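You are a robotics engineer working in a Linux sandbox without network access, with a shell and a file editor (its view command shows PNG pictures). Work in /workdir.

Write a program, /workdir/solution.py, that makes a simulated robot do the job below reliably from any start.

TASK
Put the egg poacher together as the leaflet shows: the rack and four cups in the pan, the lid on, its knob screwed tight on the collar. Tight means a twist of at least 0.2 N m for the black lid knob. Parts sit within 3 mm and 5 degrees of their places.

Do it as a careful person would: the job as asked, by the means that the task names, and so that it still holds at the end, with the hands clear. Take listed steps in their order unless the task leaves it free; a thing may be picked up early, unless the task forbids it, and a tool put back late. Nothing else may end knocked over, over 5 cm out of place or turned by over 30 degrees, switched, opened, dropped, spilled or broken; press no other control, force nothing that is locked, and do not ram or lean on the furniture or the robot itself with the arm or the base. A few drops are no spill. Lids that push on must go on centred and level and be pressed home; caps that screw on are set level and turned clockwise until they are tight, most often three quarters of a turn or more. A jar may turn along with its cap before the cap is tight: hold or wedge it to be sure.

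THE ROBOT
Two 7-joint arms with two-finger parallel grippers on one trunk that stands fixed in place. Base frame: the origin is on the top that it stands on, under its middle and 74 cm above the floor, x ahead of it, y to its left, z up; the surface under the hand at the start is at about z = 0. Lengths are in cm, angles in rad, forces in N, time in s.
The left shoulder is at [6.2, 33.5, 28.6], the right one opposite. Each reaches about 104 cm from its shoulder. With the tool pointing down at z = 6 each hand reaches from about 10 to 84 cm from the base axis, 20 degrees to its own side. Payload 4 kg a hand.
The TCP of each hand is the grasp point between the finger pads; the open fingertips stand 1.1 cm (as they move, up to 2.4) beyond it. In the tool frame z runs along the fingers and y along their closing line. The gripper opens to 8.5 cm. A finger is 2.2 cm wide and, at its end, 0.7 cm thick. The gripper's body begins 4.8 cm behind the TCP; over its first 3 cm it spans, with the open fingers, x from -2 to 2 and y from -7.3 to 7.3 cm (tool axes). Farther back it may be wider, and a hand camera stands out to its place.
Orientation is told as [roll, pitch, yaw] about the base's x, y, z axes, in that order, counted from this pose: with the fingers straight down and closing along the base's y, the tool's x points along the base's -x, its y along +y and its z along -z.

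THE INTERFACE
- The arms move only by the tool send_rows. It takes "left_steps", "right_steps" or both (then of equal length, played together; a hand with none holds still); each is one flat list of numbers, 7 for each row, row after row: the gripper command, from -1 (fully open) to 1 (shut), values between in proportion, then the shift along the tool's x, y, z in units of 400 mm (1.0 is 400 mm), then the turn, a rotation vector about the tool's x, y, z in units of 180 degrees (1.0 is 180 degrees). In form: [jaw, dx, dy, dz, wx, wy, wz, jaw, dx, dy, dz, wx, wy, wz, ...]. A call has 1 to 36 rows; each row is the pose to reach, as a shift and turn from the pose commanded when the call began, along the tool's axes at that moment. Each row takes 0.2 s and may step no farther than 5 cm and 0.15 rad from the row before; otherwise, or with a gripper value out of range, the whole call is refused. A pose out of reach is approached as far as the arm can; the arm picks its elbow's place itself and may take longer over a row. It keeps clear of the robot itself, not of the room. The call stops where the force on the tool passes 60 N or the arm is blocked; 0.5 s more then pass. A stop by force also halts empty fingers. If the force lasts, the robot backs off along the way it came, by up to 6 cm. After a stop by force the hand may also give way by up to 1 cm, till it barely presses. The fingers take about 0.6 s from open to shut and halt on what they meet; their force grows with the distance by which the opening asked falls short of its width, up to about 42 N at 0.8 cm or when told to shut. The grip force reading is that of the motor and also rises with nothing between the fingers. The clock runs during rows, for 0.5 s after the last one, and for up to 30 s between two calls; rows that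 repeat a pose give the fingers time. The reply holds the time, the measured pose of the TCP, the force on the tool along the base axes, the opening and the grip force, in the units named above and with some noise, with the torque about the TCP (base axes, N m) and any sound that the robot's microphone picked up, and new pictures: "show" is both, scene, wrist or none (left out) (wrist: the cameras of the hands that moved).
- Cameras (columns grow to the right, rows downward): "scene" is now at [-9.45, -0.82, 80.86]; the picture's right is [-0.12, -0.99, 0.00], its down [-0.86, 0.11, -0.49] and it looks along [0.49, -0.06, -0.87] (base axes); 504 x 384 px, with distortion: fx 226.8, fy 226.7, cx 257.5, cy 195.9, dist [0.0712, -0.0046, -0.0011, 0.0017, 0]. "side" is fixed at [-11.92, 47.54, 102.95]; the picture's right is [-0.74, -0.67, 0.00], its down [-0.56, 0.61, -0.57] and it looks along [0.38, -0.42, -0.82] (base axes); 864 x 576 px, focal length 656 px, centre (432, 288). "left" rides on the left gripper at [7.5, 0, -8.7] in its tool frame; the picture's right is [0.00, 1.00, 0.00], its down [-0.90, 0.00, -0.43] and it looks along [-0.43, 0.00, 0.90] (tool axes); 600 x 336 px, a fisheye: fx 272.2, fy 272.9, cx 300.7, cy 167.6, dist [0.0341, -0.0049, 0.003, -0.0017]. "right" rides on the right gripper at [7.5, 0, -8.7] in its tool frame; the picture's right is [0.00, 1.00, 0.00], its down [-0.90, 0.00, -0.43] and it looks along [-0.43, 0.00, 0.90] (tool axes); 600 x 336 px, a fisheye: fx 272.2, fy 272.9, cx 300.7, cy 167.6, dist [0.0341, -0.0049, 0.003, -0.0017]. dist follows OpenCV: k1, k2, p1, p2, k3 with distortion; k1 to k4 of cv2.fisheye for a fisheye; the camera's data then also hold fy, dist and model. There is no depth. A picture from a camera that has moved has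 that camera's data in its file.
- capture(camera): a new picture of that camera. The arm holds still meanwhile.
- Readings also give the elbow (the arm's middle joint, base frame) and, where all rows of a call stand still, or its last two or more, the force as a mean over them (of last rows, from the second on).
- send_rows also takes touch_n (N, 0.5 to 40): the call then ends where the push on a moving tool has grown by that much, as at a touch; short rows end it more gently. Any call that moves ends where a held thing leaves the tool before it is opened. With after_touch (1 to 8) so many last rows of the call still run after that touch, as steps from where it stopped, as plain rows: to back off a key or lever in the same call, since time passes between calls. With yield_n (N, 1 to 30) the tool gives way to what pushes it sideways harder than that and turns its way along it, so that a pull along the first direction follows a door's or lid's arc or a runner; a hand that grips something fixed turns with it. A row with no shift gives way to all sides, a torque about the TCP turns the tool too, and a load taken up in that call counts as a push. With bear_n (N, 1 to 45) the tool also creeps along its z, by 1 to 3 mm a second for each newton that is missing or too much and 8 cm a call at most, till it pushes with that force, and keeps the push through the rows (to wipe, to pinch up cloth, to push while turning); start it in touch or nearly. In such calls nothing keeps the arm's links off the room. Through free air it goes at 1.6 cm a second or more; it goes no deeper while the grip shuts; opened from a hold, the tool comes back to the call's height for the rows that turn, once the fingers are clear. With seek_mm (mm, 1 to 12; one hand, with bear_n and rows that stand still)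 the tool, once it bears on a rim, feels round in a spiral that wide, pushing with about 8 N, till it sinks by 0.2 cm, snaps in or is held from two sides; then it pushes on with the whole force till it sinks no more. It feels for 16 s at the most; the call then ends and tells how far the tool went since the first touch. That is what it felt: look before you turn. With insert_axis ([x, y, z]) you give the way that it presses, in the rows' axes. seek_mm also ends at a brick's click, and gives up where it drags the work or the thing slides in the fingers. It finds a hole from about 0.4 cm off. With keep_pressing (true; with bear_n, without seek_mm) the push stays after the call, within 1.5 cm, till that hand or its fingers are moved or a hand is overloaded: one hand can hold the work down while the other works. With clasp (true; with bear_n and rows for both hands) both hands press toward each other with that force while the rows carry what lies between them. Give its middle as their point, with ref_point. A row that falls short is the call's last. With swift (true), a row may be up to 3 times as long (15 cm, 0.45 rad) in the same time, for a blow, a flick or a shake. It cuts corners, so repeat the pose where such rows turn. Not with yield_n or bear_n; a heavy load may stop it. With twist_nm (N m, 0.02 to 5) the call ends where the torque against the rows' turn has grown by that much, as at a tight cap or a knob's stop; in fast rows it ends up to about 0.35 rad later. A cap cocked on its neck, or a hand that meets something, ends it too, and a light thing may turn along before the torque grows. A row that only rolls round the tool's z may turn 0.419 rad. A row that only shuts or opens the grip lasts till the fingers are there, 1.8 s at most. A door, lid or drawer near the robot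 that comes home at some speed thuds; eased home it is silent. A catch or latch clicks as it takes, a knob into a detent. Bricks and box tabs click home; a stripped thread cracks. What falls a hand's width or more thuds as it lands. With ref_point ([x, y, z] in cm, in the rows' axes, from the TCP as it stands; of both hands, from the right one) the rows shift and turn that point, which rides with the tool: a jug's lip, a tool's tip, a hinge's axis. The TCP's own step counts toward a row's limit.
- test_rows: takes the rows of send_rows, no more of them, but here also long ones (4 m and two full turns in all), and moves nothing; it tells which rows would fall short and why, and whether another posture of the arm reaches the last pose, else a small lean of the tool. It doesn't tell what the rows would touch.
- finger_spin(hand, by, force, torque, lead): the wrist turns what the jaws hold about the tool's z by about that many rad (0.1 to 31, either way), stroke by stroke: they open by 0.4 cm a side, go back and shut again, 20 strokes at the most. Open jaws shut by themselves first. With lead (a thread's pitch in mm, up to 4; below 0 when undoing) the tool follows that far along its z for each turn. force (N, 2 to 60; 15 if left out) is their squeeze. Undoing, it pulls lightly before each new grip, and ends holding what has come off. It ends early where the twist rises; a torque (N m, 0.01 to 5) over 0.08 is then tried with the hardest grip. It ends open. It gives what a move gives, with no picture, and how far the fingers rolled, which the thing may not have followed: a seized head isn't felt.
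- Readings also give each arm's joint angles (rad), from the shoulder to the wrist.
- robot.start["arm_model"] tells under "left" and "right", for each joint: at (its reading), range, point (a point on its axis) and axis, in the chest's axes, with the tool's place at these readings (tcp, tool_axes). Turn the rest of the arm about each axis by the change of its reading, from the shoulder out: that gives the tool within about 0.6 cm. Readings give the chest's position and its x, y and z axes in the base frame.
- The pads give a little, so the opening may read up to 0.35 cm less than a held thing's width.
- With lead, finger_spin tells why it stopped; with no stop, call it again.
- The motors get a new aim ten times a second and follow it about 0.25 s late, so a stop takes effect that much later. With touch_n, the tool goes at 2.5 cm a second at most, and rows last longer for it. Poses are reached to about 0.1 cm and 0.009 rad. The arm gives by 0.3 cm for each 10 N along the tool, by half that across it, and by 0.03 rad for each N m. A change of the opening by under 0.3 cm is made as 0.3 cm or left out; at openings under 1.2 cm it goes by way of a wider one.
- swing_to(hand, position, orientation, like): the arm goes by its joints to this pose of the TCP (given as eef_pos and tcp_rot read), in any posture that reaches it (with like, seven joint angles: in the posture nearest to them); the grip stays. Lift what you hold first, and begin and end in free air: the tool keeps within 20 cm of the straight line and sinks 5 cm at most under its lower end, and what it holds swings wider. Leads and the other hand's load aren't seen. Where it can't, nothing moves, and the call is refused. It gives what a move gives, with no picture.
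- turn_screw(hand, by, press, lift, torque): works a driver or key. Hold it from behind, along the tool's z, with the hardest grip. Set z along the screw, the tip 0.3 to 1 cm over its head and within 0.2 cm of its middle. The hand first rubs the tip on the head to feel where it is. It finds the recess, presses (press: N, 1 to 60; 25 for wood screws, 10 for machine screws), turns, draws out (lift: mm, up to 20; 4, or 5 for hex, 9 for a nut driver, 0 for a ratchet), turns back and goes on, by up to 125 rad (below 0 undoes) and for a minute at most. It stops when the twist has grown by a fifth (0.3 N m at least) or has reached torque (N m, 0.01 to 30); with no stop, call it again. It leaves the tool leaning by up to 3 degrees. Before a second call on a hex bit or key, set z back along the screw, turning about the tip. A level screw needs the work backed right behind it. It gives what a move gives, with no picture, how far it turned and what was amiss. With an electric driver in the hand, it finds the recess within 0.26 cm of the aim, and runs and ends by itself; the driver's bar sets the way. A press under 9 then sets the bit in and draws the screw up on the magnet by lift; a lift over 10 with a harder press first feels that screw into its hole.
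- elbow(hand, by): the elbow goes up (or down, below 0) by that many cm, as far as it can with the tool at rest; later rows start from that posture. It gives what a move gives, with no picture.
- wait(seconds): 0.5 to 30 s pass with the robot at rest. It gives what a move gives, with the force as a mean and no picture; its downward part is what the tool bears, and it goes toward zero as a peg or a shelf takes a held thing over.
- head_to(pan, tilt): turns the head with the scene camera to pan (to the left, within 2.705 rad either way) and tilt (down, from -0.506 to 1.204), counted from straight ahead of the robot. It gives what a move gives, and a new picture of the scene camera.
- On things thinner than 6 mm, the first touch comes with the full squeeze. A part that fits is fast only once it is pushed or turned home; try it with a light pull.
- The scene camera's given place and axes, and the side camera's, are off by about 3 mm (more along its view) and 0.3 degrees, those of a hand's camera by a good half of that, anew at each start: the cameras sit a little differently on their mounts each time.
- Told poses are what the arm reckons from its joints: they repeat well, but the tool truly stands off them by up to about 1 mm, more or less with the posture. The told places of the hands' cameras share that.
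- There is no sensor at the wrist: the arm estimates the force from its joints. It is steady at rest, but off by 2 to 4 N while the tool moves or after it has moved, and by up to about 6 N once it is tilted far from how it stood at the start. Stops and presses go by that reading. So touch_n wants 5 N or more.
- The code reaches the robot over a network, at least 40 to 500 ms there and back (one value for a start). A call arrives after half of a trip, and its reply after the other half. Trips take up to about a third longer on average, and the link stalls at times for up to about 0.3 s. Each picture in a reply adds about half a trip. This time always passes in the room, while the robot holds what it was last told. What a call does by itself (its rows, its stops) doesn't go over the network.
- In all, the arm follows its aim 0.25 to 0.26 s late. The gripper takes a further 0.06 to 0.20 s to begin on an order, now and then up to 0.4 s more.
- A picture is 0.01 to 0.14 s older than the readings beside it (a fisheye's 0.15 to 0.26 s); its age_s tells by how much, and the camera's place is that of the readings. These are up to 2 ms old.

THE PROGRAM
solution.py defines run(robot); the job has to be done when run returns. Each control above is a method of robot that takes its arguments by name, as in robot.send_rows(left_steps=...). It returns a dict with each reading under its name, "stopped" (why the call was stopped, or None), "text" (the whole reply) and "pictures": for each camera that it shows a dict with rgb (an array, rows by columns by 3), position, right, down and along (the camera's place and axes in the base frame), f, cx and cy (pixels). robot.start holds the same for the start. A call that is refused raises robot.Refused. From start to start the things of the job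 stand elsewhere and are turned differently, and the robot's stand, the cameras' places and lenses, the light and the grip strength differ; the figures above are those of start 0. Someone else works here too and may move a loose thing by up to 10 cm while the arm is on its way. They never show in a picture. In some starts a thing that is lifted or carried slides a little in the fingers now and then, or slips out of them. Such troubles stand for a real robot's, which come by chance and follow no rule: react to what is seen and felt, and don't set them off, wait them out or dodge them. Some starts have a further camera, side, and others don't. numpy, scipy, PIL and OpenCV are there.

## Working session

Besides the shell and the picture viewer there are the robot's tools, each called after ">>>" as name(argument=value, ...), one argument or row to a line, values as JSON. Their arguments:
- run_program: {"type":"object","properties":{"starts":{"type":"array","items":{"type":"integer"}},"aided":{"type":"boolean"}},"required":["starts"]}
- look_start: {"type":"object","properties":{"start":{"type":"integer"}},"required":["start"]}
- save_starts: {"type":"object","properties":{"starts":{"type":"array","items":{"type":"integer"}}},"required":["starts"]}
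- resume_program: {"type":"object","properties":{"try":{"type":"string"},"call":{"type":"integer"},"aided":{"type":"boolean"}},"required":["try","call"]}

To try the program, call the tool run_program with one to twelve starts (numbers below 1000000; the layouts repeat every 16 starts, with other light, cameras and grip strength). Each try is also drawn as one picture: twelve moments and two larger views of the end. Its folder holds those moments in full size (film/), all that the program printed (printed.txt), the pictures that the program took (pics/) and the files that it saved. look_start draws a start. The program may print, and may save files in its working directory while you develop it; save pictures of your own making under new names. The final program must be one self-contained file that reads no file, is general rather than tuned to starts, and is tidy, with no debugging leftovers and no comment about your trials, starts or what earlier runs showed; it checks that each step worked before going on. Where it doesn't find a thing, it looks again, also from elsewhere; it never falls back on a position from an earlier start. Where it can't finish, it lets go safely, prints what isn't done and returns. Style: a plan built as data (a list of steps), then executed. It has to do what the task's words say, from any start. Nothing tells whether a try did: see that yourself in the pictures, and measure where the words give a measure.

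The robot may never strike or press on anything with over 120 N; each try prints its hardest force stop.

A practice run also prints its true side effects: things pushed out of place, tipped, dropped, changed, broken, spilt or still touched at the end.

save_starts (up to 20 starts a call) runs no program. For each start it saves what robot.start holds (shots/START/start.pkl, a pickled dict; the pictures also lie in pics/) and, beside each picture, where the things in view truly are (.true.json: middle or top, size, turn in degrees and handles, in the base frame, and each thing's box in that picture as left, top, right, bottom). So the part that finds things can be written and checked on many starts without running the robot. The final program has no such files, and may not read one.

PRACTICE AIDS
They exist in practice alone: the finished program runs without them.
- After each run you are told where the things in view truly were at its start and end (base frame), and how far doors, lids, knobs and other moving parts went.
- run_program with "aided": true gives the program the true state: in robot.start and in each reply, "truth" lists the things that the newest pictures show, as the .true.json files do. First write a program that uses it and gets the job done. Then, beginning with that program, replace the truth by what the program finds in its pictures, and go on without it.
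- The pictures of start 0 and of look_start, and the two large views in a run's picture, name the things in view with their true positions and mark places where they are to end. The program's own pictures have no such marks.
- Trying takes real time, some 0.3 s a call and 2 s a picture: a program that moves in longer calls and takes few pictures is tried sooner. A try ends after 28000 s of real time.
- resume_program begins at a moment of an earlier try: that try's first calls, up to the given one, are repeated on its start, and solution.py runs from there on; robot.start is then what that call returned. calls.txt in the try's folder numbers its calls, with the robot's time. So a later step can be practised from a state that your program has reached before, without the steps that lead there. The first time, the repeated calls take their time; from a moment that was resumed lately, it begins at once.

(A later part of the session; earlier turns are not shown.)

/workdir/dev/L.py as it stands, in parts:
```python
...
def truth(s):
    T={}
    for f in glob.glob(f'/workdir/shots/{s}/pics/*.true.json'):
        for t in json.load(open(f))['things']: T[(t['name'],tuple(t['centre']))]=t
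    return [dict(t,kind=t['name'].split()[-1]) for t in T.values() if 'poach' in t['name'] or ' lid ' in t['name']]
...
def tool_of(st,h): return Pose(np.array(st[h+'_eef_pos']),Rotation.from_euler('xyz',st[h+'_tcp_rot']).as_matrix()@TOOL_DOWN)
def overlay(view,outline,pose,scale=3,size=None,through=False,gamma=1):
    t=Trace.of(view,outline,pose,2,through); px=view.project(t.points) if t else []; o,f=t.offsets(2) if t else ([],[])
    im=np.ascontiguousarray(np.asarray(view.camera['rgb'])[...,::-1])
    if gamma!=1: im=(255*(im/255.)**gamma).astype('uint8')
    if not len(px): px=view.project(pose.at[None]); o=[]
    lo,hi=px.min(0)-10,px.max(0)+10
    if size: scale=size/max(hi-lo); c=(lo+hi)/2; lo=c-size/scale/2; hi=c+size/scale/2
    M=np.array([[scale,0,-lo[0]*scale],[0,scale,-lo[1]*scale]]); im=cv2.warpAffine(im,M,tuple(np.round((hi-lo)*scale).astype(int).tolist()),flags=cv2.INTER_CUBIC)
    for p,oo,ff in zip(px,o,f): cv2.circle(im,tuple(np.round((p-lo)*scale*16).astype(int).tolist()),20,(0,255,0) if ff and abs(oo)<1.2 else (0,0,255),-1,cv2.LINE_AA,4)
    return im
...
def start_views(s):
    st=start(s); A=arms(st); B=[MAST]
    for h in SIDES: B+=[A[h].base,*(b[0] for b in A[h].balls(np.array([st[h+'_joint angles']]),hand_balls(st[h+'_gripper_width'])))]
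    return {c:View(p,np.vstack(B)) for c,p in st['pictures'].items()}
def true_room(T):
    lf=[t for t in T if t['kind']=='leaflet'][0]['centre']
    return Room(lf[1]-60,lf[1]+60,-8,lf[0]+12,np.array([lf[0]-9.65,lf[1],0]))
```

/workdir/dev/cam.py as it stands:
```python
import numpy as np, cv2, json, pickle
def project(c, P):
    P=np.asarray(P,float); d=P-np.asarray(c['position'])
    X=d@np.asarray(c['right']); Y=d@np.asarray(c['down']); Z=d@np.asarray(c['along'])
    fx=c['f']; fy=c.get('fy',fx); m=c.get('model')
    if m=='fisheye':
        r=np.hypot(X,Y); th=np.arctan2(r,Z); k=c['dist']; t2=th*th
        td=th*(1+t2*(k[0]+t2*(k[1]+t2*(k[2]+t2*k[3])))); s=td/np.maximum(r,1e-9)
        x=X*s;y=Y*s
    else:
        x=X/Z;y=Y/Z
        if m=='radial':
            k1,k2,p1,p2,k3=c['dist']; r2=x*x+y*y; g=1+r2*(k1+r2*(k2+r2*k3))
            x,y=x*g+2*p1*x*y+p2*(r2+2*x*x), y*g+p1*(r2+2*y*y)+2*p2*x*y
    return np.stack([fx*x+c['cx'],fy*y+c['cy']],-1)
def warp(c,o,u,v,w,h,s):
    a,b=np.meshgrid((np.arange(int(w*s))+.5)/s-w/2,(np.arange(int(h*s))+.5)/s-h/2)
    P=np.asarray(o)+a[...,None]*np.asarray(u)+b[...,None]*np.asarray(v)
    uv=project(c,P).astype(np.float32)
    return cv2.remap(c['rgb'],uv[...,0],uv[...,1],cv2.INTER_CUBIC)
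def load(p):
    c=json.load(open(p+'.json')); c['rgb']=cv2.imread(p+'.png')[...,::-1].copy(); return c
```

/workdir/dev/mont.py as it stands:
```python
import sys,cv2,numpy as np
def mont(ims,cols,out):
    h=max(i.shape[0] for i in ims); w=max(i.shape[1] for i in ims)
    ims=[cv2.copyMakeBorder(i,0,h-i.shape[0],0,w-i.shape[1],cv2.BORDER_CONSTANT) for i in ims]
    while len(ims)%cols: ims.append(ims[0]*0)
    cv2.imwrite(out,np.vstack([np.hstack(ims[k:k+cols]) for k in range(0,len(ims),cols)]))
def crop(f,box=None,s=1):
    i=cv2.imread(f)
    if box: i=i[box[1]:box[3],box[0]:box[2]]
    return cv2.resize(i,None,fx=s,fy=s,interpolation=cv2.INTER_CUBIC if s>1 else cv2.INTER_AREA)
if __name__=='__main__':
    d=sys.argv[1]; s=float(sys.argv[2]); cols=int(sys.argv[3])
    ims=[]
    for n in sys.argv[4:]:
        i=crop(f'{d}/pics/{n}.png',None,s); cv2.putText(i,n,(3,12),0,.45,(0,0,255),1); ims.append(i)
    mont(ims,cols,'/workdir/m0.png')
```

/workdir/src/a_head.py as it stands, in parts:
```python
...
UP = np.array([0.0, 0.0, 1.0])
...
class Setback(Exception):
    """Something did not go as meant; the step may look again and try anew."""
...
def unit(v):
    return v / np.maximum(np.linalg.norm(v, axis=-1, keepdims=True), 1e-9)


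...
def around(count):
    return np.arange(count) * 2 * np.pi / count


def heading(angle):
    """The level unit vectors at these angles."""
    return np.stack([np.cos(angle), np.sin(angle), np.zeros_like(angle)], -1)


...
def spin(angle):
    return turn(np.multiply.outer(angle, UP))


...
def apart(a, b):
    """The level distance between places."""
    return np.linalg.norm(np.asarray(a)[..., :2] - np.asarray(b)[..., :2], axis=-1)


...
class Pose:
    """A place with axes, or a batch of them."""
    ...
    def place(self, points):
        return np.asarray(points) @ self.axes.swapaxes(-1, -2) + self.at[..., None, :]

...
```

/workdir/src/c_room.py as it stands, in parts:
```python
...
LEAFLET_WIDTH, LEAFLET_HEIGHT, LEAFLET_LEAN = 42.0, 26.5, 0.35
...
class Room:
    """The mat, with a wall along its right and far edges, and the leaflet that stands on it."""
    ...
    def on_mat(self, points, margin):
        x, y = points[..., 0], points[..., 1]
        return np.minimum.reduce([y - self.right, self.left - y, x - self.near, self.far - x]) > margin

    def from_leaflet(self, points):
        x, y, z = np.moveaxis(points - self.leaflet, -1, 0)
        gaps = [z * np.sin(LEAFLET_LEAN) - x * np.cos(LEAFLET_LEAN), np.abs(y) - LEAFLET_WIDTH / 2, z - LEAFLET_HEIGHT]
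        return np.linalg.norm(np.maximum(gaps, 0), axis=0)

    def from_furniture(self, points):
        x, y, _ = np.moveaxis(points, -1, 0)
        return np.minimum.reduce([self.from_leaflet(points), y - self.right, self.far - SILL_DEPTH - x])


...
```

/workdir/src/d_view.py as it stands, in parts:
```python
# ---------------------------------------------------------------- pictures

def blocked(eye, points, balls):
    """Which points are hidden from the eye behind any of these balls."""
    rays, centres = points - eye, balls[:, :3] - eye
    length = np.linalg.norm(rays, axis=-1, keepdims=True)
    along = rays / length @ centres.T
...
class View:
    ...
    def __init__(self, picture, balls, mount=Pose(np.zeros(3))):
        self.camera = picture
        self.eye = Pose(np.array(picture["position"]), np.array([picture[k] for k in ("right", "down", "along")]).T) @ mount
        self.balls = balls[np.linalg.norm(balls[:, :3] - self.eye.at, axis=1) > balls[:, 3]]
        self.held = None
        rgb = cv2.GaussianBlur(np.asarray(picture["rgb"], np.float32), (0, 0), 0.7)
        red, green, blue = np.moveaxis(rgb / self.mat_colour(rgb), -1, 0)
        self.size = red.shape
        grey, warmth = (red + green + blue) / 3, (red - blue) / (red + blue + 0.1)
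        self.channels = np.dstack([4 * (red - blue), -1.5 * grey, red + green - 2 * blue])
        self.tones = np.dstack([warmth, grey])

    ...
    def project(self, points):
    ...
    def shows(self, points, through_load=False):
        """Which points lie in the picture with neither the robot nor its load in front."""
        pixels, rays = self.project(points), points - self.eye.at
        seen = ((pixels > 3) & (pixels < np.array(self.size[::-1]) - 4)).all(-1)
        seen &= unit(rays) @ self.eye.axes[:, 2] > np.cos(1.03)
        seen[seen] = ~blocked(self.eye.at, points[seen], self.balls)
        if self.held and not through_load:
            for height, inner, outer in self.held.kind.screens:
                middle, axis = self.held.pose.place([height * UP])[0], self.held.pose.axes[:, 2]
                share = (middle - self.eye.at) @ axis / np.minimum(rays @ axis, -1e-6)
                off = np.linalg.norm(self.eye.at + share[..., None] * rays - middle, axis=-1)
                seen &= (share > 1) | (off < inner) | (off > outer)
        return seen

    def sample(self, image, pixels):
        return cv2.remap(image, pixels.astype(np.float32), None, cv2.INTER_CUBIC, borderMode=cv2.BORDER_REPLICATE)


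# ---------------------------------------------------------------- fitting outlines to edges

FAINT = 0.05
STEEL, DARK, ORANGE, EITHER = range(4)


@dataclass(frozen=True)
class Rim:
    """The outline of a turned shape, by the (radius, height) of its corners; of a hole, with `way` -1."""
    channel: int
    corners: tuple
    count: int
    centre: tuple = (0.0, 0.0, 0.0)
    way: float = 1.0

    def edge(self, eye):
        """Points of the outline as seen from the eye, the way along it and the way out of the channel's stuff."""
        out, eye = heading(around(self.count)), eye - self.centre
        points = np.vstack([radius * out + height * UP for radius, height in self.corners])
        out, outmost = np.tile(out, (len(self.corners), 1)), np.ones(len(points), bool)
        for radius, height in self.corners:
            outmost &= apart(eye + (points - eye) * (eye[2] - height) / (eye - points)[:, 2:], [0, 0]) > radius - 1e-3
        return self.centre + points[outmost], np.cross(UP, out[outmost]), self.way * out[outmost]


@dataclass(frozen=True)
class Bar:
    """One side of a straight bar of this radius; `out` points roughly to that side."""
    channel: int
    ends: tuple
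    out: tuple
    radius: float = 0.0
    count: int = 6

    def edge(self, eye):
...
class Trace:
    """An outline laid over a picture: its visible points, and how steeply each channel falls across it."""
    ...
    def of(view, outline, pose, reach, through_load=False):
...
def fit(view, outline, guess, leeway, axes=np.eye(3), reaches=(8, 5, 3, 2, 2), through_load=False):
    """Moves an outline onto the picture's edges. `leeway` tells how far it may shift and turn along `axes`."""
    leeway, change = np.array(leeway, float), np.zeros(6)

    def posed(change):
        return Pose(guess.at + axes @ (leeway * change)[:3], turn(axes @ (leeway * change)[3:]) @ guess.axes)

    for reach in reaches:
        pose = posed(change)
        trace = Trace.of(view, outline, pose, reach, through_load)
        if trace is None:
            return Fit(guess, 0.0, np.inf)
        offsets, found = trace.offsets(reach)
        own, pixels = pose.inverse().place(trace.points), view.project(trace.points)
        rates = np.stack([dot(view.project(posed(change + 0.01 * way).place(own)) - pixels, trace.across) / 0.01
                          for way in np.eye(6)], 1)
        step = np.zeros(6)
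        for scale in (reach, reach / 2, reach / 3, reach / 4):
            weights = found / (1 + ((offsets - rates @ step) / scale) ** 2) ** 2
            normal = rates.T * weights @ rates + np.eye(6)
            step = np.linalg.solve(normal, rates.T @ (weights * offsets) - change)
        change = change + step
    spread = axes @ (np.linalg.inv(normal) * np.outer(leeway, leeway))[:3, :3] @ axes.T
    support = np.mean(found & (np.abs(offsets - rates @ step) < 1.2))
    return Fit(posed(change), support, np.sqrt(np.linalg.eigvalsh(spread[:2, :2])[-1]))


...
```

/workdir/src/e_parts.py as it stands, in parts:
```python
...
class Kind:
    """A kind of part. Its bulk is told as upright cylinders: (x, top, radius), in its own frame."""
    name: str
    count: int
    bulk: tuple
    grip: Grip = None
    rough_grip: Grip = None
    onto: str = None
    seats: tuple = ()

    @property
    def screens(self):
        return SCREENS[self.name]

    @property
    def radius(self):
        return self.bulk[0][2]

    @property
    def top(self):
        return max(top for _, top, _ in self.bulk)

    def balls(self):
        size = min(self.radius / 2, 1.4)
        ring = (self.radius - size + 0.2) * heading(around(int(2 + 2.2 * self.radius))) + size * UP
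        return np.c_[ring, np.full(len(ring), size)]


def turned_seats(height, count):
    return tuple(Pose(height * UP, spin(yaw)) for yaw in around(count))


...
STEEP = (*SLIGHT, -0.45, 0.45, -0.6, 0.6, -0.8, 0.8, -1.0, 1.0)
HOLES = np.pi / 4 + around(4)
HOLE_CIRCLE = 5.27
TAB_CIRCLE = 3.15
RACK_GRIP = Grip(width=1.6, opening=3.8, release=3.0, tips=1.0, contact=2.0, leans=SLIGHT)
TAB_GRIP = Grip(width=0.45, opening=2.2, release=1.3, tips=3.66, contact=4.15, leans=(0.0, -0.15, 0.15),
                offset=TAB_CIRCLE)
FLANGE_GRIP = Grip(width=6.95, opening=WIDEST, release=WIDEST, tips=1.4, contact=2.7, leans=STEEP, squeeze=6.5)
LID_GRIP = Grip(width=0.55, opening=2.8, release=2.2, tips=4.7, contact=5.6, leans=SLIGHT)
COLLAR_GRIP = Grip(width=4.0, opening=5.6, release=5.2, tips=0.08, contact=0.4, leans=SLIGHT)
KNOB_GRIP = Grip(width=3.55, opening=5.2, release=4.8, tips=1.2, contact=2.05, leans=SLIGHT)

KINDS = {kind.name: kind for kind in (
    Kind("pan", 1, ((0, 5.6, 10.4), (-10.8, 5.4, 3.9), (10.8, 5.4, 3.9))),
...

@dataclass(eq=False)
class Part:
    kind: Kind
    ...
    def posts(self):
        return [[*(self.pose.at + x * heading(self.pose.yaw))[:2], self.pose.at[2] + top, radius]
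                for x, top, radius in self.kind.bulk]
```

```bash
cd /workdir && python3 - <<'E'
s=open('src/e_parts.py').read()
old=s[s.index("@dataclass(frozen=True)\nclass Kind:"):s.index("    @property\n    def radius")]
new='''@dataclass(frozen=True)
class Looks:
    """How a part shows in pictures, told in its own frame.

    `bands` are rings at `height`: (inner radius, outer radius, tone, how much of that tone they hold).
    `marks` are where the picture changes on the way round; they tell how the part is turned.
    `screens` are the flat rings by which it hides other things: (height, inner radius, outer radius).
    """
    outline: tuple
    height: float
    bands: tuple
    marks: tuple = ()
    screens: tuple = ()


@dataclass(frozen=True)
class Kind:
    """A kind of part. Its bulk is told as upright cylinders: (x, top, radius), in its own frame."""
    name: str
    count: int
    looks: Looks
    bulk: tuple
    grip: Grip = None
    rough_grip: Grip = None
    onto: str = None
    seats: tuple = ()

'''
s=s.replace(old,new)
s=s.replace("HOLE_CIRCLE = 5.27","HOLE_CIRCLE = 5.3")
old=s[s.index("KINDS = {"):s.index("@dataclass(eq=False)\nclass Part")]
new='''HANDLES = (*(Bar(DARK, ((end * 13.1, -1.5, 4.1), (end * 13.1, 1.5, 4.1)), (side, 0, 0), 0.43, 8)
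             for end, side in product((-1, 1), repeat=2)),
           *(Bar(DARK, ((end * 11.2, leg * 2.78, 3.7), (end * 12.2, leg * 2.78, 3.7)), (0, side, 0), 0.43, 4)
             for end, leg, side in product((-1, 1), repeat=3)))
PAN = Looks((Rim(STEEL, ((10.26, 5.56),), 90), *HANDLES),
            5.5, ((0, 3.5, PALE, 1), (3.5, 7, PALE, 1), (8, 9.8, PALE, 1), (11, 12.5, PALE, 0.05)),
            tuple(product((-12.4, -11.9, -11.4, 11.4, 11.9, 12.4), (-3.2, -2.35, 2.35, 3.2), (3.7,))))
RACK = Looks((Rim(STEEL, ((9.9, 0.2),), 90),
              *(Rim(EITHER, ((3.18, 0.2),), 24, HOLE_CIRCLE * heading(yaw)) for yaw in HOLES)),
             0.2, ((0, 2, PALE, 0.95), (3.5, 7, PALE, 0.3), (8.6, 9.6, PALE, 0.95), (10.5, 11.5, PALE, 0.05)),
             tuple(HOLE_CIRCLE * heading(yaw) + 3.18 * heading(yaw + side * angle) + 0.2 * UP
                   for yaw, side, angle in product(HOLES, (-1, 1), (1.2, 1.6, 2.0, 2.4))),
             ((0.1, 0, 10.1),))
LID = Looks((Rim(STEEL, ((10.45, 0.78),), 120), Rim(STEEL, ((9.56, 0.93),), 120, way=-1)),
            0.9, ((3, 8.5, PALE, 0.2), (9.5, 10.4, PALE, 0.8), (11.2, 12.2, PALE, 0)),
            screens=((0.6, 9.0, 10.8),))
CUP = Looks((Rim(ORANGE, ((3.48, 2.88), (3.48, 2.68), (2.14, 0)), 60),),
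            2.8, ((0, 2, WARM, 1), (2, 3.3, WARM, 1), (4.5, 5.5, WARM, 0.05)),
            tuple(product((2.95, 3.35), np.linspace(-0.95, 0.95, 5), np.linspace(2.88, 4.6, 4))),
            ((2.8, 0, 3.7), (1.2, 0, 2.9), (0, 0, 2.4)))
COLLAR = Looks((Rim(EITHER, ((2.07, 0.58),), 48), Rim(DARK, ((0.29, 0.9),), 24)),
               0.6, ((0.5, 1.7, PALE, 0.95), (0.5, 1.7, BLACK, 0), (2.7, 3.7, PALE, 0.05)),
               screens=((0.3, 0, 2.3),))
KNOB = Looks((Rim(DARK, ((1.68, 2.7), (1.7, 1.52), (1.12, 0)), 48),),
             2.3, ((0, 1.4, BLACK, 0.95), (2.8, 3.8, BLACK, 0.05), (2.8, 3.8, PALE, 0)),
             screens=((2.6, 0, 2.0), (1.3, 0, 2.0), (0, 0, 1.4)))

KINDS = {kind.name: kind for kind in (
    Kind("pan", 1, PAN, ((0, 5.6, 10.4), (-10.8, 5.4, 3.9), (10.8, 5.4, 3.9))),
    Kind("rack", 1, RACK, ((0, 0.2, 9.9), (0, 2.8, 0.8)), RACK_GRIP, replace(RACK_GRIP, leans=STEEP[:9]),
         "pan", turned_seats(4.4, 4)),
    Kind("lid", 1, LID, ((0, 3.0, 10.4), (0, 4.4, 8.0), (0, 6.5, 0.3)), LID_GRIP, replace(LID_GRIP, leans=STEEP[:9]),
         "pan", turned_seats(4.9, 24)),
    Kind("cup", 4, CUP, ((0, 2.9, 3.5), (TAB_CIRCLE, 4.6, 0.9)), TAB_GRIP, FLANGE_GRIP,
         "rack", tuple(Pose(HOLE_CIRCLE * heading(yaw) - 2.3 * UP, spin(yaw)) for yaw in HOLES)),
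    Kind("collar", 1, COLLAR, ((0, 0.9, 2.05),), COLLAR_GRIP, replace(COLLAR_GRIP, leans=STEEP[:11]),
         "lid", turned_seats(4.4, 24)),
    Kind("knob", 1, KNOB, ((0, 2.8, 1.75),), KNOB_GRIP, replace(KNOB_GRIP, leans=STEEP),
         "lid", turned_seats(5.7, 24)),
)}


'''
s=s.replace(old,new)
open('src/e_parts.py','w').write(s)

s=open('src/d_view.py').read()
s=s.replace("self.held.kind.screens","self.held.kind.looks.screens")
s=s.replace("STEEL, DARK, ORANGE, EITHER = range(4)\n","")
s=s.replace('''# ---------------------------------------------------------------- pictures
''','''# ---------------------------------------------------------------- pictures

STEEL, DARK, ORANGE, EITHER = range(4)
PALE, BLACK, WARM = range(3)

''')
s=s.replace("        self.tones = np.dstack([warmth, grey])","        self.shades = np.dstack([warmth, grey])")
s=s.replace('''        return cv2.remap(image, pixels.astype(np.float32), None, cv2.INTER_CUBIC, borderMode=cv2.BORDER_REPLICATE)
''','''        return cv2.remap(image, pixels.astype(np.float32), None, cv2.INTER_CUBIC, borderMode=cv2.BORDER_REPLICATE)

    def cast(self, points, height):
        """Where the lines of sight to these points cross a level plane."""
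        rays = points - self.eye.at
        return self.eye.at + rays * (height - self.eye.at[2]) / rays[..., 2:]

    def chart(self, cells):
        """The tones of a level grid of points, each from 0 on the bare mat to 1, and which points are seen."""
        seen = self.shows(cells)
        warmth, grey = np.moveaxis(self.sample(self.shades, self.project(cells)), -1, 0)
        pale = np.clip((warmth - 0.015) / 0.11, 0, 1)
        bare = seen * (1.01 - pale) + 1e-6
        light = ndimage.gaussian_filter(grey * bare, 8) / ndimage.gaussian_filter(bare, 8) + 1e-3
        return np.clip([pale, (0.9 - grey / light) / 0.45, (warmth - 0.22) / 0.25], 0, 1), seen
''')
s=s.replace("np.abs(offsets - rates @ step) < 1.2","np.abs(offsets - rates @ step) < 1.5")
open('src/d_view.py','w').write(s)

s=open('src/c_room.py').read()
s=s.replace('''    def from_furniture(self, points):''','''    def leaflet_balls(self):
        return np.array([[*(self.leaflet + [z * np.tan(LEAFLET_LEAN) + 2, y, z]), 3.3]
                         for y in np.linspace(-19, 19, 11) for z in np.linspace(1, LEAFLET_HEIGHT - 2, 8)])

    def from_furniture(self, points):''')
open('src/c_room.py','w').write(s)
E
cat > src/f_find.py <<'E'


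# ---------------------------------------------------------------- searching the mat

CELL = 0.5
LIKE = 0.3


def grid(low, high):
    x, y = np.meshgrid(np.arange(low[0], high[0], CELL), np.arange(low[1], high[1], CELL), indexing="ij")
    return np.dstack([x, y, 0 * x])


def best_stretch(merits, places):
    """The ends of the stretch over which the merits add up to the most."""
    total = np.cumsum(merits)
    end = (total - np.minimum.accumulate(total)).argmax()
    return places[total[:end + 1].argmin()], places[end]


def find_room(views):
    """Finds the edges of the blue mat, and the foot of the leaflet that hides its far middle."""
    cells = grid((-20, -100), (100, 100))
    charts = [view.chart(cells) for view in views]
    seen = np.any([seen for _, seen in charts], axis=0)
    blue = seen * (1 - 2 * np.min([np.where(seen, tones[PALE], 1) for tones, seen in charts], axis=0))
    right, left = best_stretch((blue + 0.4 * seen)[40:180].sum(0), cells[0, :, 1])
    inside = (cells[0, :, 1] > right) & (cells[0, :, 1] < left)
    near, far = best_stretch((blue + 0.6 * seen)[:, inside].sum(1), cells[:, 0, 0])
    foot = np.zeros((12, int(LEAFLET_WIDTH / CELL) + 12))
    foot[:6, 6:-6], foot[6:, 6:-6], foot[6:, :6], foot[6:, -6:] = 1, -1, 1, 1
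    room = Room(right, left, near, far, None)
    merit = cv2.filter2D(blue, -1, foot) * room.on_mat(cells, 12)
    room.leaflet = cells.reshape(-1, 3)[merit.argmax()]
    if min(left - right, far - near) < 60 or merit.max() < 0.25 * np.abs(foot).sum():
        raise Setback("the mat and its leaflet are not in sight")
    return room


def spot(views, kind, cells, room):
    """The places where the views look like such a part standing on these cells, the likest first."""
    looks = kind.looks
    points = cells + looks.height * UP
    tones, weight = 0, 0
    for view in views:
        chart, seen = view.chart(points)
        seen = seen & room.on_mat(view.cast(points, 0.0), 1.0)
        tones, weight = tones + chart * seen, weight + 1.0 * seen
    misfit = 0
    for inner, outer, tone, share in looks.bands:
        span = np.arange(-round(outer / CELL), round(outer / CELL) + 1) * CELL
        radius = np.hypot(span[:, None], span)
        ring = 1.0 * ((radius >= inner) & (radius <= outer))
        held, total, shown = (cv2.filter2D(chart, -1, ring / ring.sum(), borderType=cv2.BORDER_CONSTANT)
                              for chart in (tones[tone], weight, np.minimum(weight, 1)))
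        misfit = misfit + (held / np.maximum(total, 1e-3) - share) ** 2 + 2 * np.maximum(0.5 - shown, 0) ** 2
    misfit = np.sqrt(misfit / len(looks.bands))
    best = (misfit < LIKE) & (misfit == ndimage.minimum_filter(misfit, int(2 * kind.radius / CELL)))
    order = np.argsort(misfit[best])
    return cells[best][order], misfit[best][order]


def facing(view, kind, at):
    """A level pose at this place, turned so that the part's marks fall where the picture shows them."""
    poses = Pose(np.tile(at, (120, 1)), spin(around(120)))
    if not kind.looks.marks:
        return poses[0]
    marks = poses.place(kind.looks.marks)
    marks = view.cast(marks, marks[..., 2].min())
    ends = [marks + way * unit(np.cross(UP, marks - at)) for way in (-0.14, 0.14)]
    seen = view.shows(ends[0]) & view.shows(ends[1])
    before, after = (view.sample(view.channels, view.project(end)) for end in ends)
    change = np.minimum(np.linalg.norm(after - before, axis=-1), 0.3) * seen
    return poses[(change.sum(1) / (seen.sum(1) + 0.3 * seen.shape[1])).argmax()]
E
cd dev && sed -i 's/^def overlay/def outlines(): return {k:v.looks.outline for k,v in KINDS.items()}\ndef overlay/' L.py && cat > t17.py <<'E'
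from L import *
for s in range(56):
    V=start_views(s); T=truth(s); tr=true_room(T); t0=time.time()
    try: r=find_room([v for c,v in V.items() if c!='side'])
    except Setback as e: print(s,e); continue
    print(s,np.array([r.right-tr.right,r.left-tr.left,r.near,r.far-tr.far,*(r.leaflet-tr.leaflet)[:2]]),round(time.time()-t0,1),end='\n' if s%2 else '     ')
E
python3 t17.py
```

```text
0 [-0.9  -0.9  -9.5   0.9   0.05  0.1 ] 0.5     1 [-0.4  -0.4  -9.   -0.8   0.35  0.1 ] 0.3
2 [-0.4  -0.4  -9.5  -0.8   0.35  0.1 ] 0.3     3 [ 0.1  -0.4  -9.   -0.8   0.35  0.6 ] 0.3
4 [-0.9  -0.9  -9.   -0.3   0.35  0.1 ] 0.3     5 [ 3.4   2.4  -9.5  -0.1   0.55  0.4 ] 0.4
6 [-0.9  -0.4  -8.5   0.2   0.35  0.1 ] 0.4     7 [ -0.9   -0.9  -14.5   -0.8    0.35   0.6 ] 0.3
8 [ 0.7  -0.3  -8.5   0.6   0.75  0.2 ] 0.3     9 [ 2.9   1.9  -9.    1.3   0.45  0.4 ] 0.3
10 [ 0.    0.   -8.5  -0.7   0.95  0.  ] 0.3     11 [ -0.9   -0.9  -14.    -0.3    0.35  -0.4 ] 0.5
12 [-0.4  -1.4  -8.5  -0.3   0.35  0.1 ] 0.3     13 [-0.4  -0.9  -9.   -0.3   0.35  0.1 ] 0.3
14 [-2.1  -2.1  -9.    0.8   0.45  0.4 ] 0.3     15 [-0.9  -0.9  -8.5   0.2   0.85  0.1 ] 0.3
16 [-0.9  -1.4  -9.    0.4   0.05  0.6 ] 0.4     17 [-0.4  -0.9  -8.5  -0.8  -0.15  0.1 ] 0.4
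18 [-0.4  -0.4  -9.   -0.8   0.35  0.6 ] 0.3     19 [-0.4  -0.9  -9.5  -0.3   0.35  0.1 ] 0.3
20 [-0.4  -0.4  -9.   -0.3   0.35  0.6 ] 0.3     21 [ 2.4   2.9  -9.   -0.1   0.05 -0.1 ] 0.3
22 [-0.4  -0.9  -8.5  -0.3   0.85  0.1 ] 0.4     23 [ -0.4   -0.4  -14.    -0.3    0.35   0.1 ] 0.3
24 [ 0.2  -0.3  -9.    0.1   0.25  0.2 ] 0.3     25 [ 1.9   2.4  -9.    1.3   0.45 -0.6 ] 0.3
26 [ 0.5   0.5  -9.   -0.7   0.45  0.  ] 0.4     27 [ -0.4   -0.9  -14.    -0.3    0.85   0.1 ] 0.4
28 [-0.4  -0.9  -9.   -0.3   0.35  0.1 ] 0.3     29 [-0.4  -0.9  -9.   -0.3   0.35  0.1 ] 0.3
30 [-2.6  -2.1  -9.5   1.3   0.45 -0.1 ] 0.3     31 [ 0.1  -0.9  -9.5  -0.3   0.85  0.1 ] 0.3
32 [-0.9  -1.4  -8.5   1.4   0.55  0.1 ] 0.5     33 [ 0.1  -0.9  -9.   -0.3   0.35  0.6 ] 0.3
34 [-0.4  -0.9  -9.5  -0.3   0.35  0.1 ] 0.3     35 [-0.4  -0.4  -9.    0.2   0.85  0.6 ] 0.4
36 [ 0.1  -0.9  -9.5  -0.8   0.35  0.1 ] 0.5     37 [ 2.4   2.4  -9.   -0.1   0.55 -0.1 ] 0.4
38 [ 0.1  -0.9  -9.   -0.3   0.35  0.1 ] 0.3     39 [ -0.9   -0.9  -14.     0.2    0.35   0.1 ] 0.3
40 [ 0.2  -0.3  -8.5   0.6   0.75  0.2 ] 0.3     41 [ 2.4   1.9  -9.5   0.8   0.45  0.4 ] 0.4
42 [ 0.1   0.1  -9.   -0.7   0.45  0.1 ] 0.5     43 [ -0.4   -0.9  -14.    -0.3    0.35   0.1 ] 0.3
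44 [-0.4  -0.4  -8.5  -0.3   0.35  0.1 ] 0.3     45 [-0.4  -0.9  -8.5   0.2   0.35  0.1 ] 0.4
46 [-2.1  -2.1  -9.    0.8   0.95 -0.1 ] 0.5     47 [ 0.1  -0.9  -9.5  -0.8   0.35  0.6 ] 0.4
48 [-1.4  -1.4  -8.5   0.9   1.05  0.1 ] 0.4     49 [ 0.1  -0.4  -9.   -0.3   0.35  0.6 ] 0.3
50 [ 0.1  -0.4  -9.   -0.8   0.35  0.6 ] 0.3     51 [-0.4  -0.4  -8.5   0.7   0.85  0.6 ] 0.3
52 [ 0.1  -0.4  -9.   -0.8   0.35  0.1 ] 0.5     53 [ 2.4   2.4  -9.   -0.1   0.55 -0.1 ] 0.3
54 [ 0.1  -0.4  -9.   -0.8   0.35  0.1 ] 0.3     55 [ -0.9   -0.4  -13.5    0.2    0.85   0.1 ] 0.3
```

```bash
cd /workdir/dev && cat > t18.py <<'E'
import L
from L import *
TR={k:[] for k in KINDS};FA={k:[] for k in KINDS};MI=[]
for s in range(int(sys.argv[1]),56,2):
    V=start_views(s); T=truth(s); W=[v for c,v in V.items() if c!='side']; r=find_room(W)
    for v in W: v.balls=np.vstack([v.balls,r.leaflet_balls()])
    cells=grid((r.near,r.right),(r.far,r.left)); t0=time.time()
    for k,kind in KINDS.items():
        at,m=spot(W,kind,cells,r); true=np.array([t['centre'] for t in T if t['kind']==k]).reshape(-1,3)
        for a,mm in zip(at,m):
            d=apart(true,a).min() if len(true) else 99
            if d<2.5: TR[k].append((mm,d))
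            else:
                o=min(T,key=lambda t:apart(t['centre'],a)); FA[k].append((round(mm,2),s,a[:2].tolist(),o['kind'],round(apart(o['centre'],a))))
        for t in true:
            if not len(at) or apart(at,t).min()>2.5: MI.append((s,k,t[:2].tolist(),[round(v.shows(t+2*heading(around(12))).mean(),1) for v in W]))
print(time.time()-t0)
for k in KINDS:
    X=np.array(TR[k]); print(k,len(X),np.percentile(X[:,0],[50,90,100]),np.percentile(X[:,1],[50,100])); print('   false',len(FA[k]),str(sorted(FA[k])[:7]).replace('np.float64',''))
for m in MI: print(str(m).replace('np.float64',''))
E
python3 t18.py 0 > o0 & python3 t18.py 1 > o1; wait; cat o0 o1
```

```text
1.9081382751464844
pan 28 [0.02 0.11 0.14] [0.41 0.61]
   false 54 [((0.19), 48, [60.5, 1.0], 'leaflet', 12), ((0.21), 10, [62.0, -0.5], 'leaflet', 12), ((0.22), 30, [59.5, -8.5], 'leaflet', 12), ((0.22), 46, [60.0, -8.0], 'leaflet', 12), ((0.22), 54, [60.5, -7.0], 'leaflet', 13), ((0.23), 10, [62.0, -23.0], 'leaflet', 13), ((0.23), 14, [60.0, -8.0], 'leaflet', 12)]
rack 28 [0.02 0.06 0.08] [0.32 0.72]
   false 0 []
lid 28 [0.07 0.11 0.17] [0.29 0.45]
   false 109 [((0.17), 50, [43.0, 14.0], 'rack', 1), ((0.19), 4, [42.0, 37.0], 'rack', 1), ((0.19), 34, [43.5, 13.5], 'rack', 1), ((0.2), 2, [43.5, 13.0], 'rack', 1), ((0.2), 20, [42.5, 37.0], 'rack', 1), ((0.2), 24, [47.5, 31.5], 'rack', 1), ((0.21), 0, [45.5, 29.5], 'rack', 1)]
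cup 107 [0.04 0.05 0.19] [0.4  1.64]
   false 0 []
collar 25 [0.04 0.11 0.15] [0.54 1.24]
   false 1003 [((0.01), 14, [58.5, -38.5], 'leaflet', 21), ((0.02), 32, [58.0, -29.5], 'lid', 18), ((0.03), 46, [58.5, -39.0], 'lid', 21), ((0.04), 12, [59.0, 29.5], 'rack', 17), ((0.04), 16, [58.0, -30.0], 'lid', 18), ((0.04), 24, [58.0, -21.0], 'lid', 16), ((0.04), 30, [58.5, -38.5], 'leaflet', 21)]
knob 28 [0.02 0.13 0.14] [0.57 2.15]
   false 84 [((0.16), 10, [33.0, -68.5], 'lid', 33), ((0.16), 50, [69.0, -62.5], 'lid', 31), ((0.17), 36, [75.0, 42.0], 'rack', 32), ((0.18), 50, [28.0, -12.5], 'pan', 12), ((0.19), 2, [28.0, -12.0], 'pan', 12), ((0.19), 14, [46.0, -78.5], 'knob', 19), ((0.2), 14, [35.5, -78.5], 'knob', 14)]
(4, 'cup', [15.9, 57.4], [(0.0), (0.0), (0.0)])
(14, 'collar', [16.7, -64.5], [(0.2), (0.0), (0.0)])
(20, 'cup', [15.9, 57.4], [(0.0), (0.0), (0.0)])
(30, 'cup', [18.4, -40.0], [(0.3), (0.0), (0.0)])
(30, 'collar', [16.7, -64.5], [(0.0), (0.0), (0.0)])
(36, 'cup', [15.9, 57.4], [(0.0), (0.0), (0.0)])
(46, 'collar', [16.6, -64.5], [(0.0), (0.0), (0.0)])
(52, 'cup', [15.9, 57.4], [(0.0), (0.0), (0.0)])
2.480865240097046
pan 28 [0.05 0.18 0.27] [0.36 0.7 ]
   false 51 [((0.19), 31, [61.0, -22.0], 'leaflet', 13), ((0.19), 31, [61.0, 1.0], 'leaflet', 13), ((0.21), 5, [60.5, -4.5], 'leaflet', 12), ((0.21), 47, [60.5, -21.0], 'leaflet', 12), ((0.21), 47, [61.0, 1.0], 'leaflet', 13), ((0.22), 9, [59.5, -2.0], 'leaflet', 13), ((0.23), 3, [60.5, -25.0], 'leaflet', 11)]
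rack 28 [0.03 0.05 0.09] [0.32 0.72]
   false 1 [((0.29), 41, [56.5, -3.0], 'leaflet', 14)]
lid 28 [0.08 0.12 0.14] [0.28 0.45]
   false 120 [((0.18), 21, [43.5, 45.5], 'rack', 2), ((0.19), 27, [37.5, 14.0], 'rack', 1), ((0.19), 39, [38.5, 30.0], 'rack', 1), ((0.2), 11, [37.5, 14.0], 'rack', 1), ((0.2), 43, [37.5, 14.0], 'rack', 1), ((0.2), 47, [56.0, 23.0], 'rack', 0), ((0.2), 49, [41.5, 6.5], 'rack', 1)]
cup 108 [0.04 0.05 0.25] [0.5  1.32]
   false 0 []
collar 25 [0.03 0.07 0.08] [0.51 1.2 ]
   false 1025 [((0.02), 9, [58.5, -33.5], 'lid', 21), ((0.03), 17, [58.5, -40.5], 'lid', 18), ((0.03), 39, [54.0, -20.5], 'lid', 19), ((0.04), 11, [53.5, -36.0], 'lid', 19), ((0.04), 21, [59.0, 26.0], 'leaflet', 21), ((0.04), 25, [73.5, -33.0], 'leaflet', 21), ((0.04), 49, [58.5, -40.0], 'lid', 19)]
knob 18 [0.02 0.13 0.16] [0.57 1.4 ]
   false 73 [((0.04), 3, [69.5, -71.5], 'lid', 39), ((0.13), 51, [27.0, -19.0], 'pan', 11), ((0.14), 53, [29.5, 57.0], 'cup', 5), ((0.15), 11, [65.5, -73.5], 'lid', 39), ((0.16), 5, [28.5, 56.5], 'cup', 5), ((0.16), 37, [30.0, 58.0], 'cup', 5), ((0.21), 19, [25.5, -19.0], 'cup', 11)]
(3, 'knob', [19.1, -52.1], [(0.0), (0.0), (0.0)])
(9, 'knob', [19.7, -45.1], [(0.0), (0.0), (0.0)])
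(11, 'collar', [16.0, -48.9], [(0.0), (0.0), (0.0)])
(11, 'knob', [24.3, -62.4], [(0.0), (0.0), (0.0)])
(19, 'knob', [19.1, -52.1], [(0.0), (0.0), (0.0)])
(21, 'cup', [26.4, 60.7], [(0.0), (0.0), (0.0)])
(25, 'knob', [19.7, -45.1], [(0.0), (0.0), (0.0)])
(27, 'collar', [16.0, -48.9], [(0.0), (0.0), (0.0)])
(27, 'knob', [24.3, -62.4], [(0.0), (0.0), (0.0)])
(35, 'knob', [19.1, -52.1], [(0.0), (0.0), (0.0)])
(37, 'cup', [26.4, 60.7], [(0.0), (0.0), (0.0)])
(41, 'knob', [19.7, -45.1], [(0.0), (0.0), (0.0)])
(43, 'cup', [17.7, -39.0], [(0.2), (0.0), (0.0)])
(43, 'collar', [16.0, -48.9], [(0.0), (0.0), (0.0)])
(43, 'knob', [24.3, -62.4], [(0.0), (0.0), (0.0)])
(51, 'knob', [19.1, -52.1], [(0.0), (0.0), (0.0)])
(53, 'cup', [26.4, 60.7], [(0.0), (0.0), (0.2)])
```

```bash
cd /workdir && python3 - <<'E'
s=open('src/c_room.py').read()
s=s.replace('''        return np.array([[*(self.leaflet + [z * np.tan(LEAFLET_LEAN) + 2, y, z]), 3.3]
                         for y in np.linspace(-19, 19, 11) for z in np.linspace(1, LEAFLET_HEIGHT - 2, 8)])''',
'''        return np.array([[*(self.leaflet + [z * np.tan(LEAFLET_LEAN) + 2, y, z]), 3.5]
                         for y in np.linspace(-20, 20, 11) for z in np.linspace(0, LEAFLET_HEIGHT - 1, 8)])''')
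open('src/c_room.py','w').write(s)
s=open('src/f_find.py').read()
s=s.replace("+ 2 * np.maximum(0.5 - shown, 0) ** 2","+ 0.2 * (1 - shown) ** 2 + (shown < 0.2)")
s=s.replace('''    order = np''','''    best &= room.on_mat(cells, kind.radius - 2) & (room.from_leaflet(cells) > kind.radius - 2)
    order = np''')
open('src/f_find.py','w').write(s)
E
cd dev && cat > t18.py <<'E'
import L
from L import *
TR={k:[] for k in KINDS};FA={k:[] for k in KINDS};MI=[]
def check(W,kind,a):
    best=(0,0)
    for v in W:
        f=fit(v,kind.looks.outline,facing(v,kind,a),[.6,.6,0,0,0,.03*(kind.name in('pan','rack'))],reaches=(5,3,2,2))
        t=Trace.of(v,kind.looks.outline,f.pose,2)
        if t and t.share*f.support>best[0]*best[1]: best=(round(f.support,2),round(t.share,2))
    return best
for s in range(int(sys.argv[1]),56,2):
    V=start_views(s); T=truth(s); W=[v for c,v in V.items() if c!='side']; r=find_room(W)
    for v in W: v.balls=np.vstack([v.balls,r.leaflet_balls()])
    cells=grid((r.near,r.right),(r.far,r.left)); t0=time.time(); posts=np.zeros((0,4))
    for k,kind in KINDS.items():
        at,m=spot(W,kind,cells,r); true=np.array([t['centre'] for t in T if t['kind']==k]).reshape(-1,3)
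        for a,mm in zip(at,m):
            d=apart(true,a).min() if len(true) else 99
            if d<2.5: TR[k].append((mm,d,*check(W,kind,a)))
            elif (apart(posts,a)>posts[:,3]+kind.radius-2).all():
                o=min(T,key=lambda t:apart(t['centre'],a)); FA[k].append((round(mm,2),check(W,kind,a),s,a[:2].tolist(),o['kind'],round(apart(o['centre'],a))))
        for t in true:
            if not len(at) or apart(at,t).min()>2.5: MI.append((s,k))
        for t in T:
            if t['kind']==k: posts=np.vstack([posts,Part(kind,Pose(np.array(t['centre']),spin(np.radians(t['yaw'])))).posts()])
print(time.time()-t0)
for k in KINDS:
    X=np.array(TR[k]); print(k,len(X),np.percentile(X[:,0],[50,90,100]),np.percentile(X[:,1],[50,100]),np.sort(X[:,2]*X[:,3])[:5]); print('   false',len(FA[k]),str(sorted(FA[k])[:7]).replace('np.float64','').replace('(','').replace(')',''))
print(MI)
E
python3 t18.py 0 > o0 & python3 t18.py 1 > o1; wait; cat o0 o1
```

```text
3.867035388946533
pan 28 [0.02 0.11 0.14] [0.41 0.61] [0.91 0.97 0.97 0.99 0.99]
   false 0 []
rack 28 [0.02 0.06 0.08] [0.32 0.72] [0.99 0.99 1.   1.   1.  ]
   false 0 []
lid 28 [0.07 0.11 0.17] [0.29 0.45] [0.9  0.92 0.94 0.94 0.95]
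   false 18 [0.27, 0.18, 0.98, 54, [25.0, 32.5], 'cup', 7, 0.27, 0.22, 1.0, 10, [26.5, 24.5], 'cup', 8, 0.28, 0.11, 0.93, 42, [15.0, 22.5], 'cup', 9, 0.28, 0.15, 0.95, 10, [15.0, 22.0], 'cup', 8, 0.28, 0.2, 1.0, 48, [47.5, 5.0], 'cup', 8, 0.28, 0.21, 1.0, 26, [26.0, 24.5], 'cup', 7, 0.28, 0.22, 0.99, 32, [47.5, 4.5], 'cup', 8]
cup 107 [0.04 0.08 0.28] [0.4 1.2] [0.45 0.47 0.48 0.55 0.61]
   false 0 []
collar 25 [0.04 0.17 0.25] [0.54 1.71] [0.25 0.28 0.46 0.49 0.69]
   false 195 [0.13, 0.45, 0.86, 14, [56.0, 0.0], 'rack', 17, 0.14, 0.38, 0.94, 46, [56.5, 0.0], 'rack', 18, 0.14, 0.4, 0.86, 30, [56.0, -0.5], 'rack', 17, 0.14, 0.43, 0.76, 48, [56.5, 9.0], 'cup', 17, 0.19, 0.27, 0.68, 52, [4.0, -29.5], 'collar', 20, 0.19, 0.38, 0.65, 54, [4.0, -29.5], 'cup', 12, 0.19, 0.4, 0.47, 38, [3.5, -29.5], 'cup', 12]
knob 28 [0.02 0.2  0.23] [0.57 2.15] [0.5  0.53 0.54 0.56 0.96]
   false 31 [0.22, 1.0, 0.25, 50, [69.5, -62.5], 'lid', 32, 0.25, 0.53, 1.0, 4, [25.0, 9.0], 'pan', 10, 0.25, 0.54, 1.0, 34, [23.5, 27.5], 'cup', 5, 0.25, 0.55, 1.0, 4, [25.5, 6.0], 'pan', 10, 0.25, 0.57, 1.0, 22, [26.5, -0.5], 'pan', 10, 0.25, 1.0, 0.22, 4, [71.5, 62.0], 'rack', 38, 0.26, 0.5, 1.0, 24, [25.5, 34.0], 'cup', 4]
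[(4, 'cup'), (14, 'collar'), (20, 'cup'), (30, 'cup'), (30, 'collar'), (36, 'cup'), (46, 'collar'), (52, 'cup')]
3.768091917037964
pan 28 [0.05 0.18 0.27] [0.36 0.7 ] [0.93 0.94 0.94 0.95 0.95]
   false 0 []
rack 28 [0.03 0.05 0.09] [0.32 0.72] [0.99 1.   1.   1.   1.  ]
   false 0 []
lid 28 [0.08 0.12 0.14] [0.28 0.45] [0.91 0.92 0.95 0.95 0.96]
   false 31 [0.26, 0.12, 0.73, 13, [16.5, -29.5], 'knob', 6, 0.27, 0.11, 0.74, 29, [15.5, -30.0], 'knob', 6, 0.27, 0.13, 0.73, 45, [16.0, -30.0], 'knob', 6, 0.27, 0.13, 0.82, 31, [11.0, 11.5], 'cup', 7, 0.28, 0.12, 0.81, 9, [10.0, -2.0], 'cup', 8, 0.28, 0.12, 0.87, 3, [17.0, 5.5], 'cup', 8, 0.28, 0.17, 0.8, 1, [11.5, -6.0], 'cup', 7]
cup 107 [0.04 0.07 0.24] [0.5  1.33] [0.35 0.52 0.67 0.67 0.68]
   false 0 []
collar 25 [0.04 0.12 0.2 ] [0.54 1.2 ] [0.31 0.67 0.69 0.71 0.72]
   false 200 [0.14, 0.35, 1.0, 41, [55.5, 5.5], 'leaflet', 21, 0.14, 0.36, 1.0, 9, [55.5, 5.5], 'leaflet', 21, 0.14, 0.44, 0.86, 25, [55.5, 5.0], 'leaflet', 21, 0.16, 0.59, 0.75, 11, [22.0, -40.0], 'cup', 4, 0.17, 0.43, 1.0, 19, [28.5, 3.5], 'cup', 4, 0.18, 0.47, 1.0, 9, [20.5, -24.0], 'cup', 4, 0.18, 0.5, 0.75, 27, [21.5, -40.5], 'cup', 4]
knob 18 [0.02 0.13 0.16] [0.58 1.4 ] [1. 1. 1. 1. 1.]
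   false 23 [0.2, 0.2, 1.0, 5, [29.0, 57.0], 'cup', 5, 0.21, 0.41, 1.0, 27, [20.0, -17.5], 'pan', 11, 0.23, 0.18, 0.71, 53, [30.0, 57.5], 'cup', 5, 0.23, 0.53, 0.56, 3, [69.0, -71.5], 'lid', 38, 0.24, 0.41, 1.0, 33, [25.5, -18.0], 'cup', 10, 0.25, 0.44, 1.0, 33, [25.0, -21.0], 'pan', 10, 0.25, 0.53, 1.0, 13, [37.0, 45.5], 'cup', 4]
[(3, 'knob'), (9, 'knob'), (11, 'cup'), (11, 'collar'), (11, 'knob'), (19, 'knob'), (21, 'cup'), (25, 'knob'), (27, 'collar'), (27, 'knob'), (35, 'knob'), (37, 'cup'), (41, 'knob'), (43, 'cup'), (43, 'collar'), (43, 'knob'), (51, 'knob'), (53, 'cup')]
```

```bash
cd /workdir && grep -n "gauge\|track rack" runs/011_start0/log.txt | head -24; grep -n "gauge" runs/011_start6/log.txt | awk '{$1="";print}' | head -30; grep -n -B3 -A3 "SETBACK the lid" runs/011_start6/log.txt | cut -c1-220
```

```text
10:   track rack [46.3, 29.9, 1.4] 144.0 0 moved 0.0
14:   track rack [46.3, 29.9, 1.4] 144.0 0 moved 0.0
19:   gauge rack true-believed [ 0.03 -0.03  0.08] 0.0 tilt 0
24:   gauge rack true-believed [ 0.05  0.02 -0.05] 0.0 tilt 0
44:   gauge cup true-believed [-0.07  0.11 -0.  ] -0.0 tilt 0
48:   gauge cup true-believed [ 0.03 -0.08 -0.03] -0.2 tilt 0
68:   gauge cup true-believed [-0.03  0.01  0.02] -0.1 tilt 0
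73:   gauge cup true-believed [-0.12  0.05  0.02] 0.9 tilt 0
95:   gauge cup true-believed [ 0.04 -0.05 -0.03] 0.0 tilt 0
99:   gauge cup true-believed [-0.07 -0.01  0.01] -0.1 tilt 0
119:   gauge cup true-believed [ 0.    0.08 -0.03] 0.0 tilt 0
123:   gauge cup true-believed [0.   0.02 0.03] -0.4 tilt 0
143:   gauge lid true-believed [-0.   -0.01  0.06] 0.0 tilt 0
148:   gauge lid true-believed [-0.03  0.01 -0.03] 0.0 tilt 0
171:   gauge collar true-believed [-0.01  0.02 -0.07] 0.0 tilt 0
175:   gauge collar true-believed [ 0.08 -0.02  0.03] 0.0 tilt 0
196:   gauge knob true-believed [-0.09 -0.05 -0.03] 0.0 tilt 0
200:   gauge knob true-believed [0.   0.07 0.04] 0.0 tilt 0
 gauge rack true-believed [ 0.09 0.01 -0.04] 0.0 tilt 0
 gauge rack true-believed [ 0.12 0.05 -0.03] -0.2 tilt 0
 gauge cup true-believed [ 0.04 0.01 -0.1 ] 0.0 tilt 0
 gauge cup true-believed [0.03 0.02 0.02] 0.1 tilt 0
 gauge cup true-believed [ 0.01 -0.05 0.02] 0.0 tilt 0
 gauge cup true-believed [-0.08 0.02 -0.25] 0.3 tilt 0
 gauge cup true-believed [ 0.01 -0.08 -0.07] 1.0 tilt 0
 gauge cup true-believed [-0.02 0.08 -0.04] 1.0 tilt 0
 gauge cup true-believed [-0.06 -0.11 0.04] -0.0 tilt 0
 gauge cup true-believed [ 0. 0.02 -0.08] 0.0 tilt 0
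 gauge cup true-believed [ 0.13 -0.09 -0.01] 0.0 tilt 0
 gauge cup true-believed [ 0.1 -0.05 0.1 ] 0.1 tilt 0
 gauge lid true-believed [-0.09 0.04 0.06] 0.0 tilt 0
 gauge lid true-believed [ 0.02 -0.02 -0.07] 0.0 tilt 0
 gauge lid true-believed [-0.02 0.02 0.15] 0.0 tilt 0
 gauge collar true-believed [ 0.11 -0.01 -0.05] 0.0 tilt 0
 gauge collar true-believed [-0.09 -0.01 0.05] 0.0 tilt 0
 gauge knob true-believed [-0.04 -0.15 0.05] 0.0 tilt 0
 gauge knob true-believed [ 0.16 0.02 -0.04] 0.0 tilt 0
 gauge knob true-believed [-0.06 -0.12 -0.04] 0.0 tilt 0
194-225 317.1 send_ r 3  [36.31, -37.25, 9.1] [-0.007, 0.0, 2.913] w 0.55 25.3 F [1.2, -0.7, -5.2] Mz -0.14  
195-   gauge lid true-believed [-0.09  0.04  0.06] 0.0 tilt 0
196-228 319.5 send_ r 3  [36.27, -37.3, 17.84] [-0.007, 0.002, 2.913] w 0.0 21.0 F [0.0, -0.7, -2.2] Mz 0.06  {'heard': 'thud'}
197:!!!!! SETBACK the lid slipped out of the fingers
198-229 320.2 swing r 1.17  [36.21, -37.28, 17.67] [-0.007, 0.0, 2.913] w 0.0 20.6 F [0.8, 0.0, -0.3] Mz 0.14 stopped (right hand): the held thing left the tool; the commanded pose is now the measured 
199-!!!!! SETBACK the right arm did not arrive (stopped (right hand): the held thing left the tool; the commanded pose is now the measured one)
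200-230 323.8 swing r 0.01  [30.28, -32.84, 67.35] [-0.003, 0.642, -3.14] w 0.0 21.0 F [1.0, -1.4, -1.7] Mz -0.06  
```

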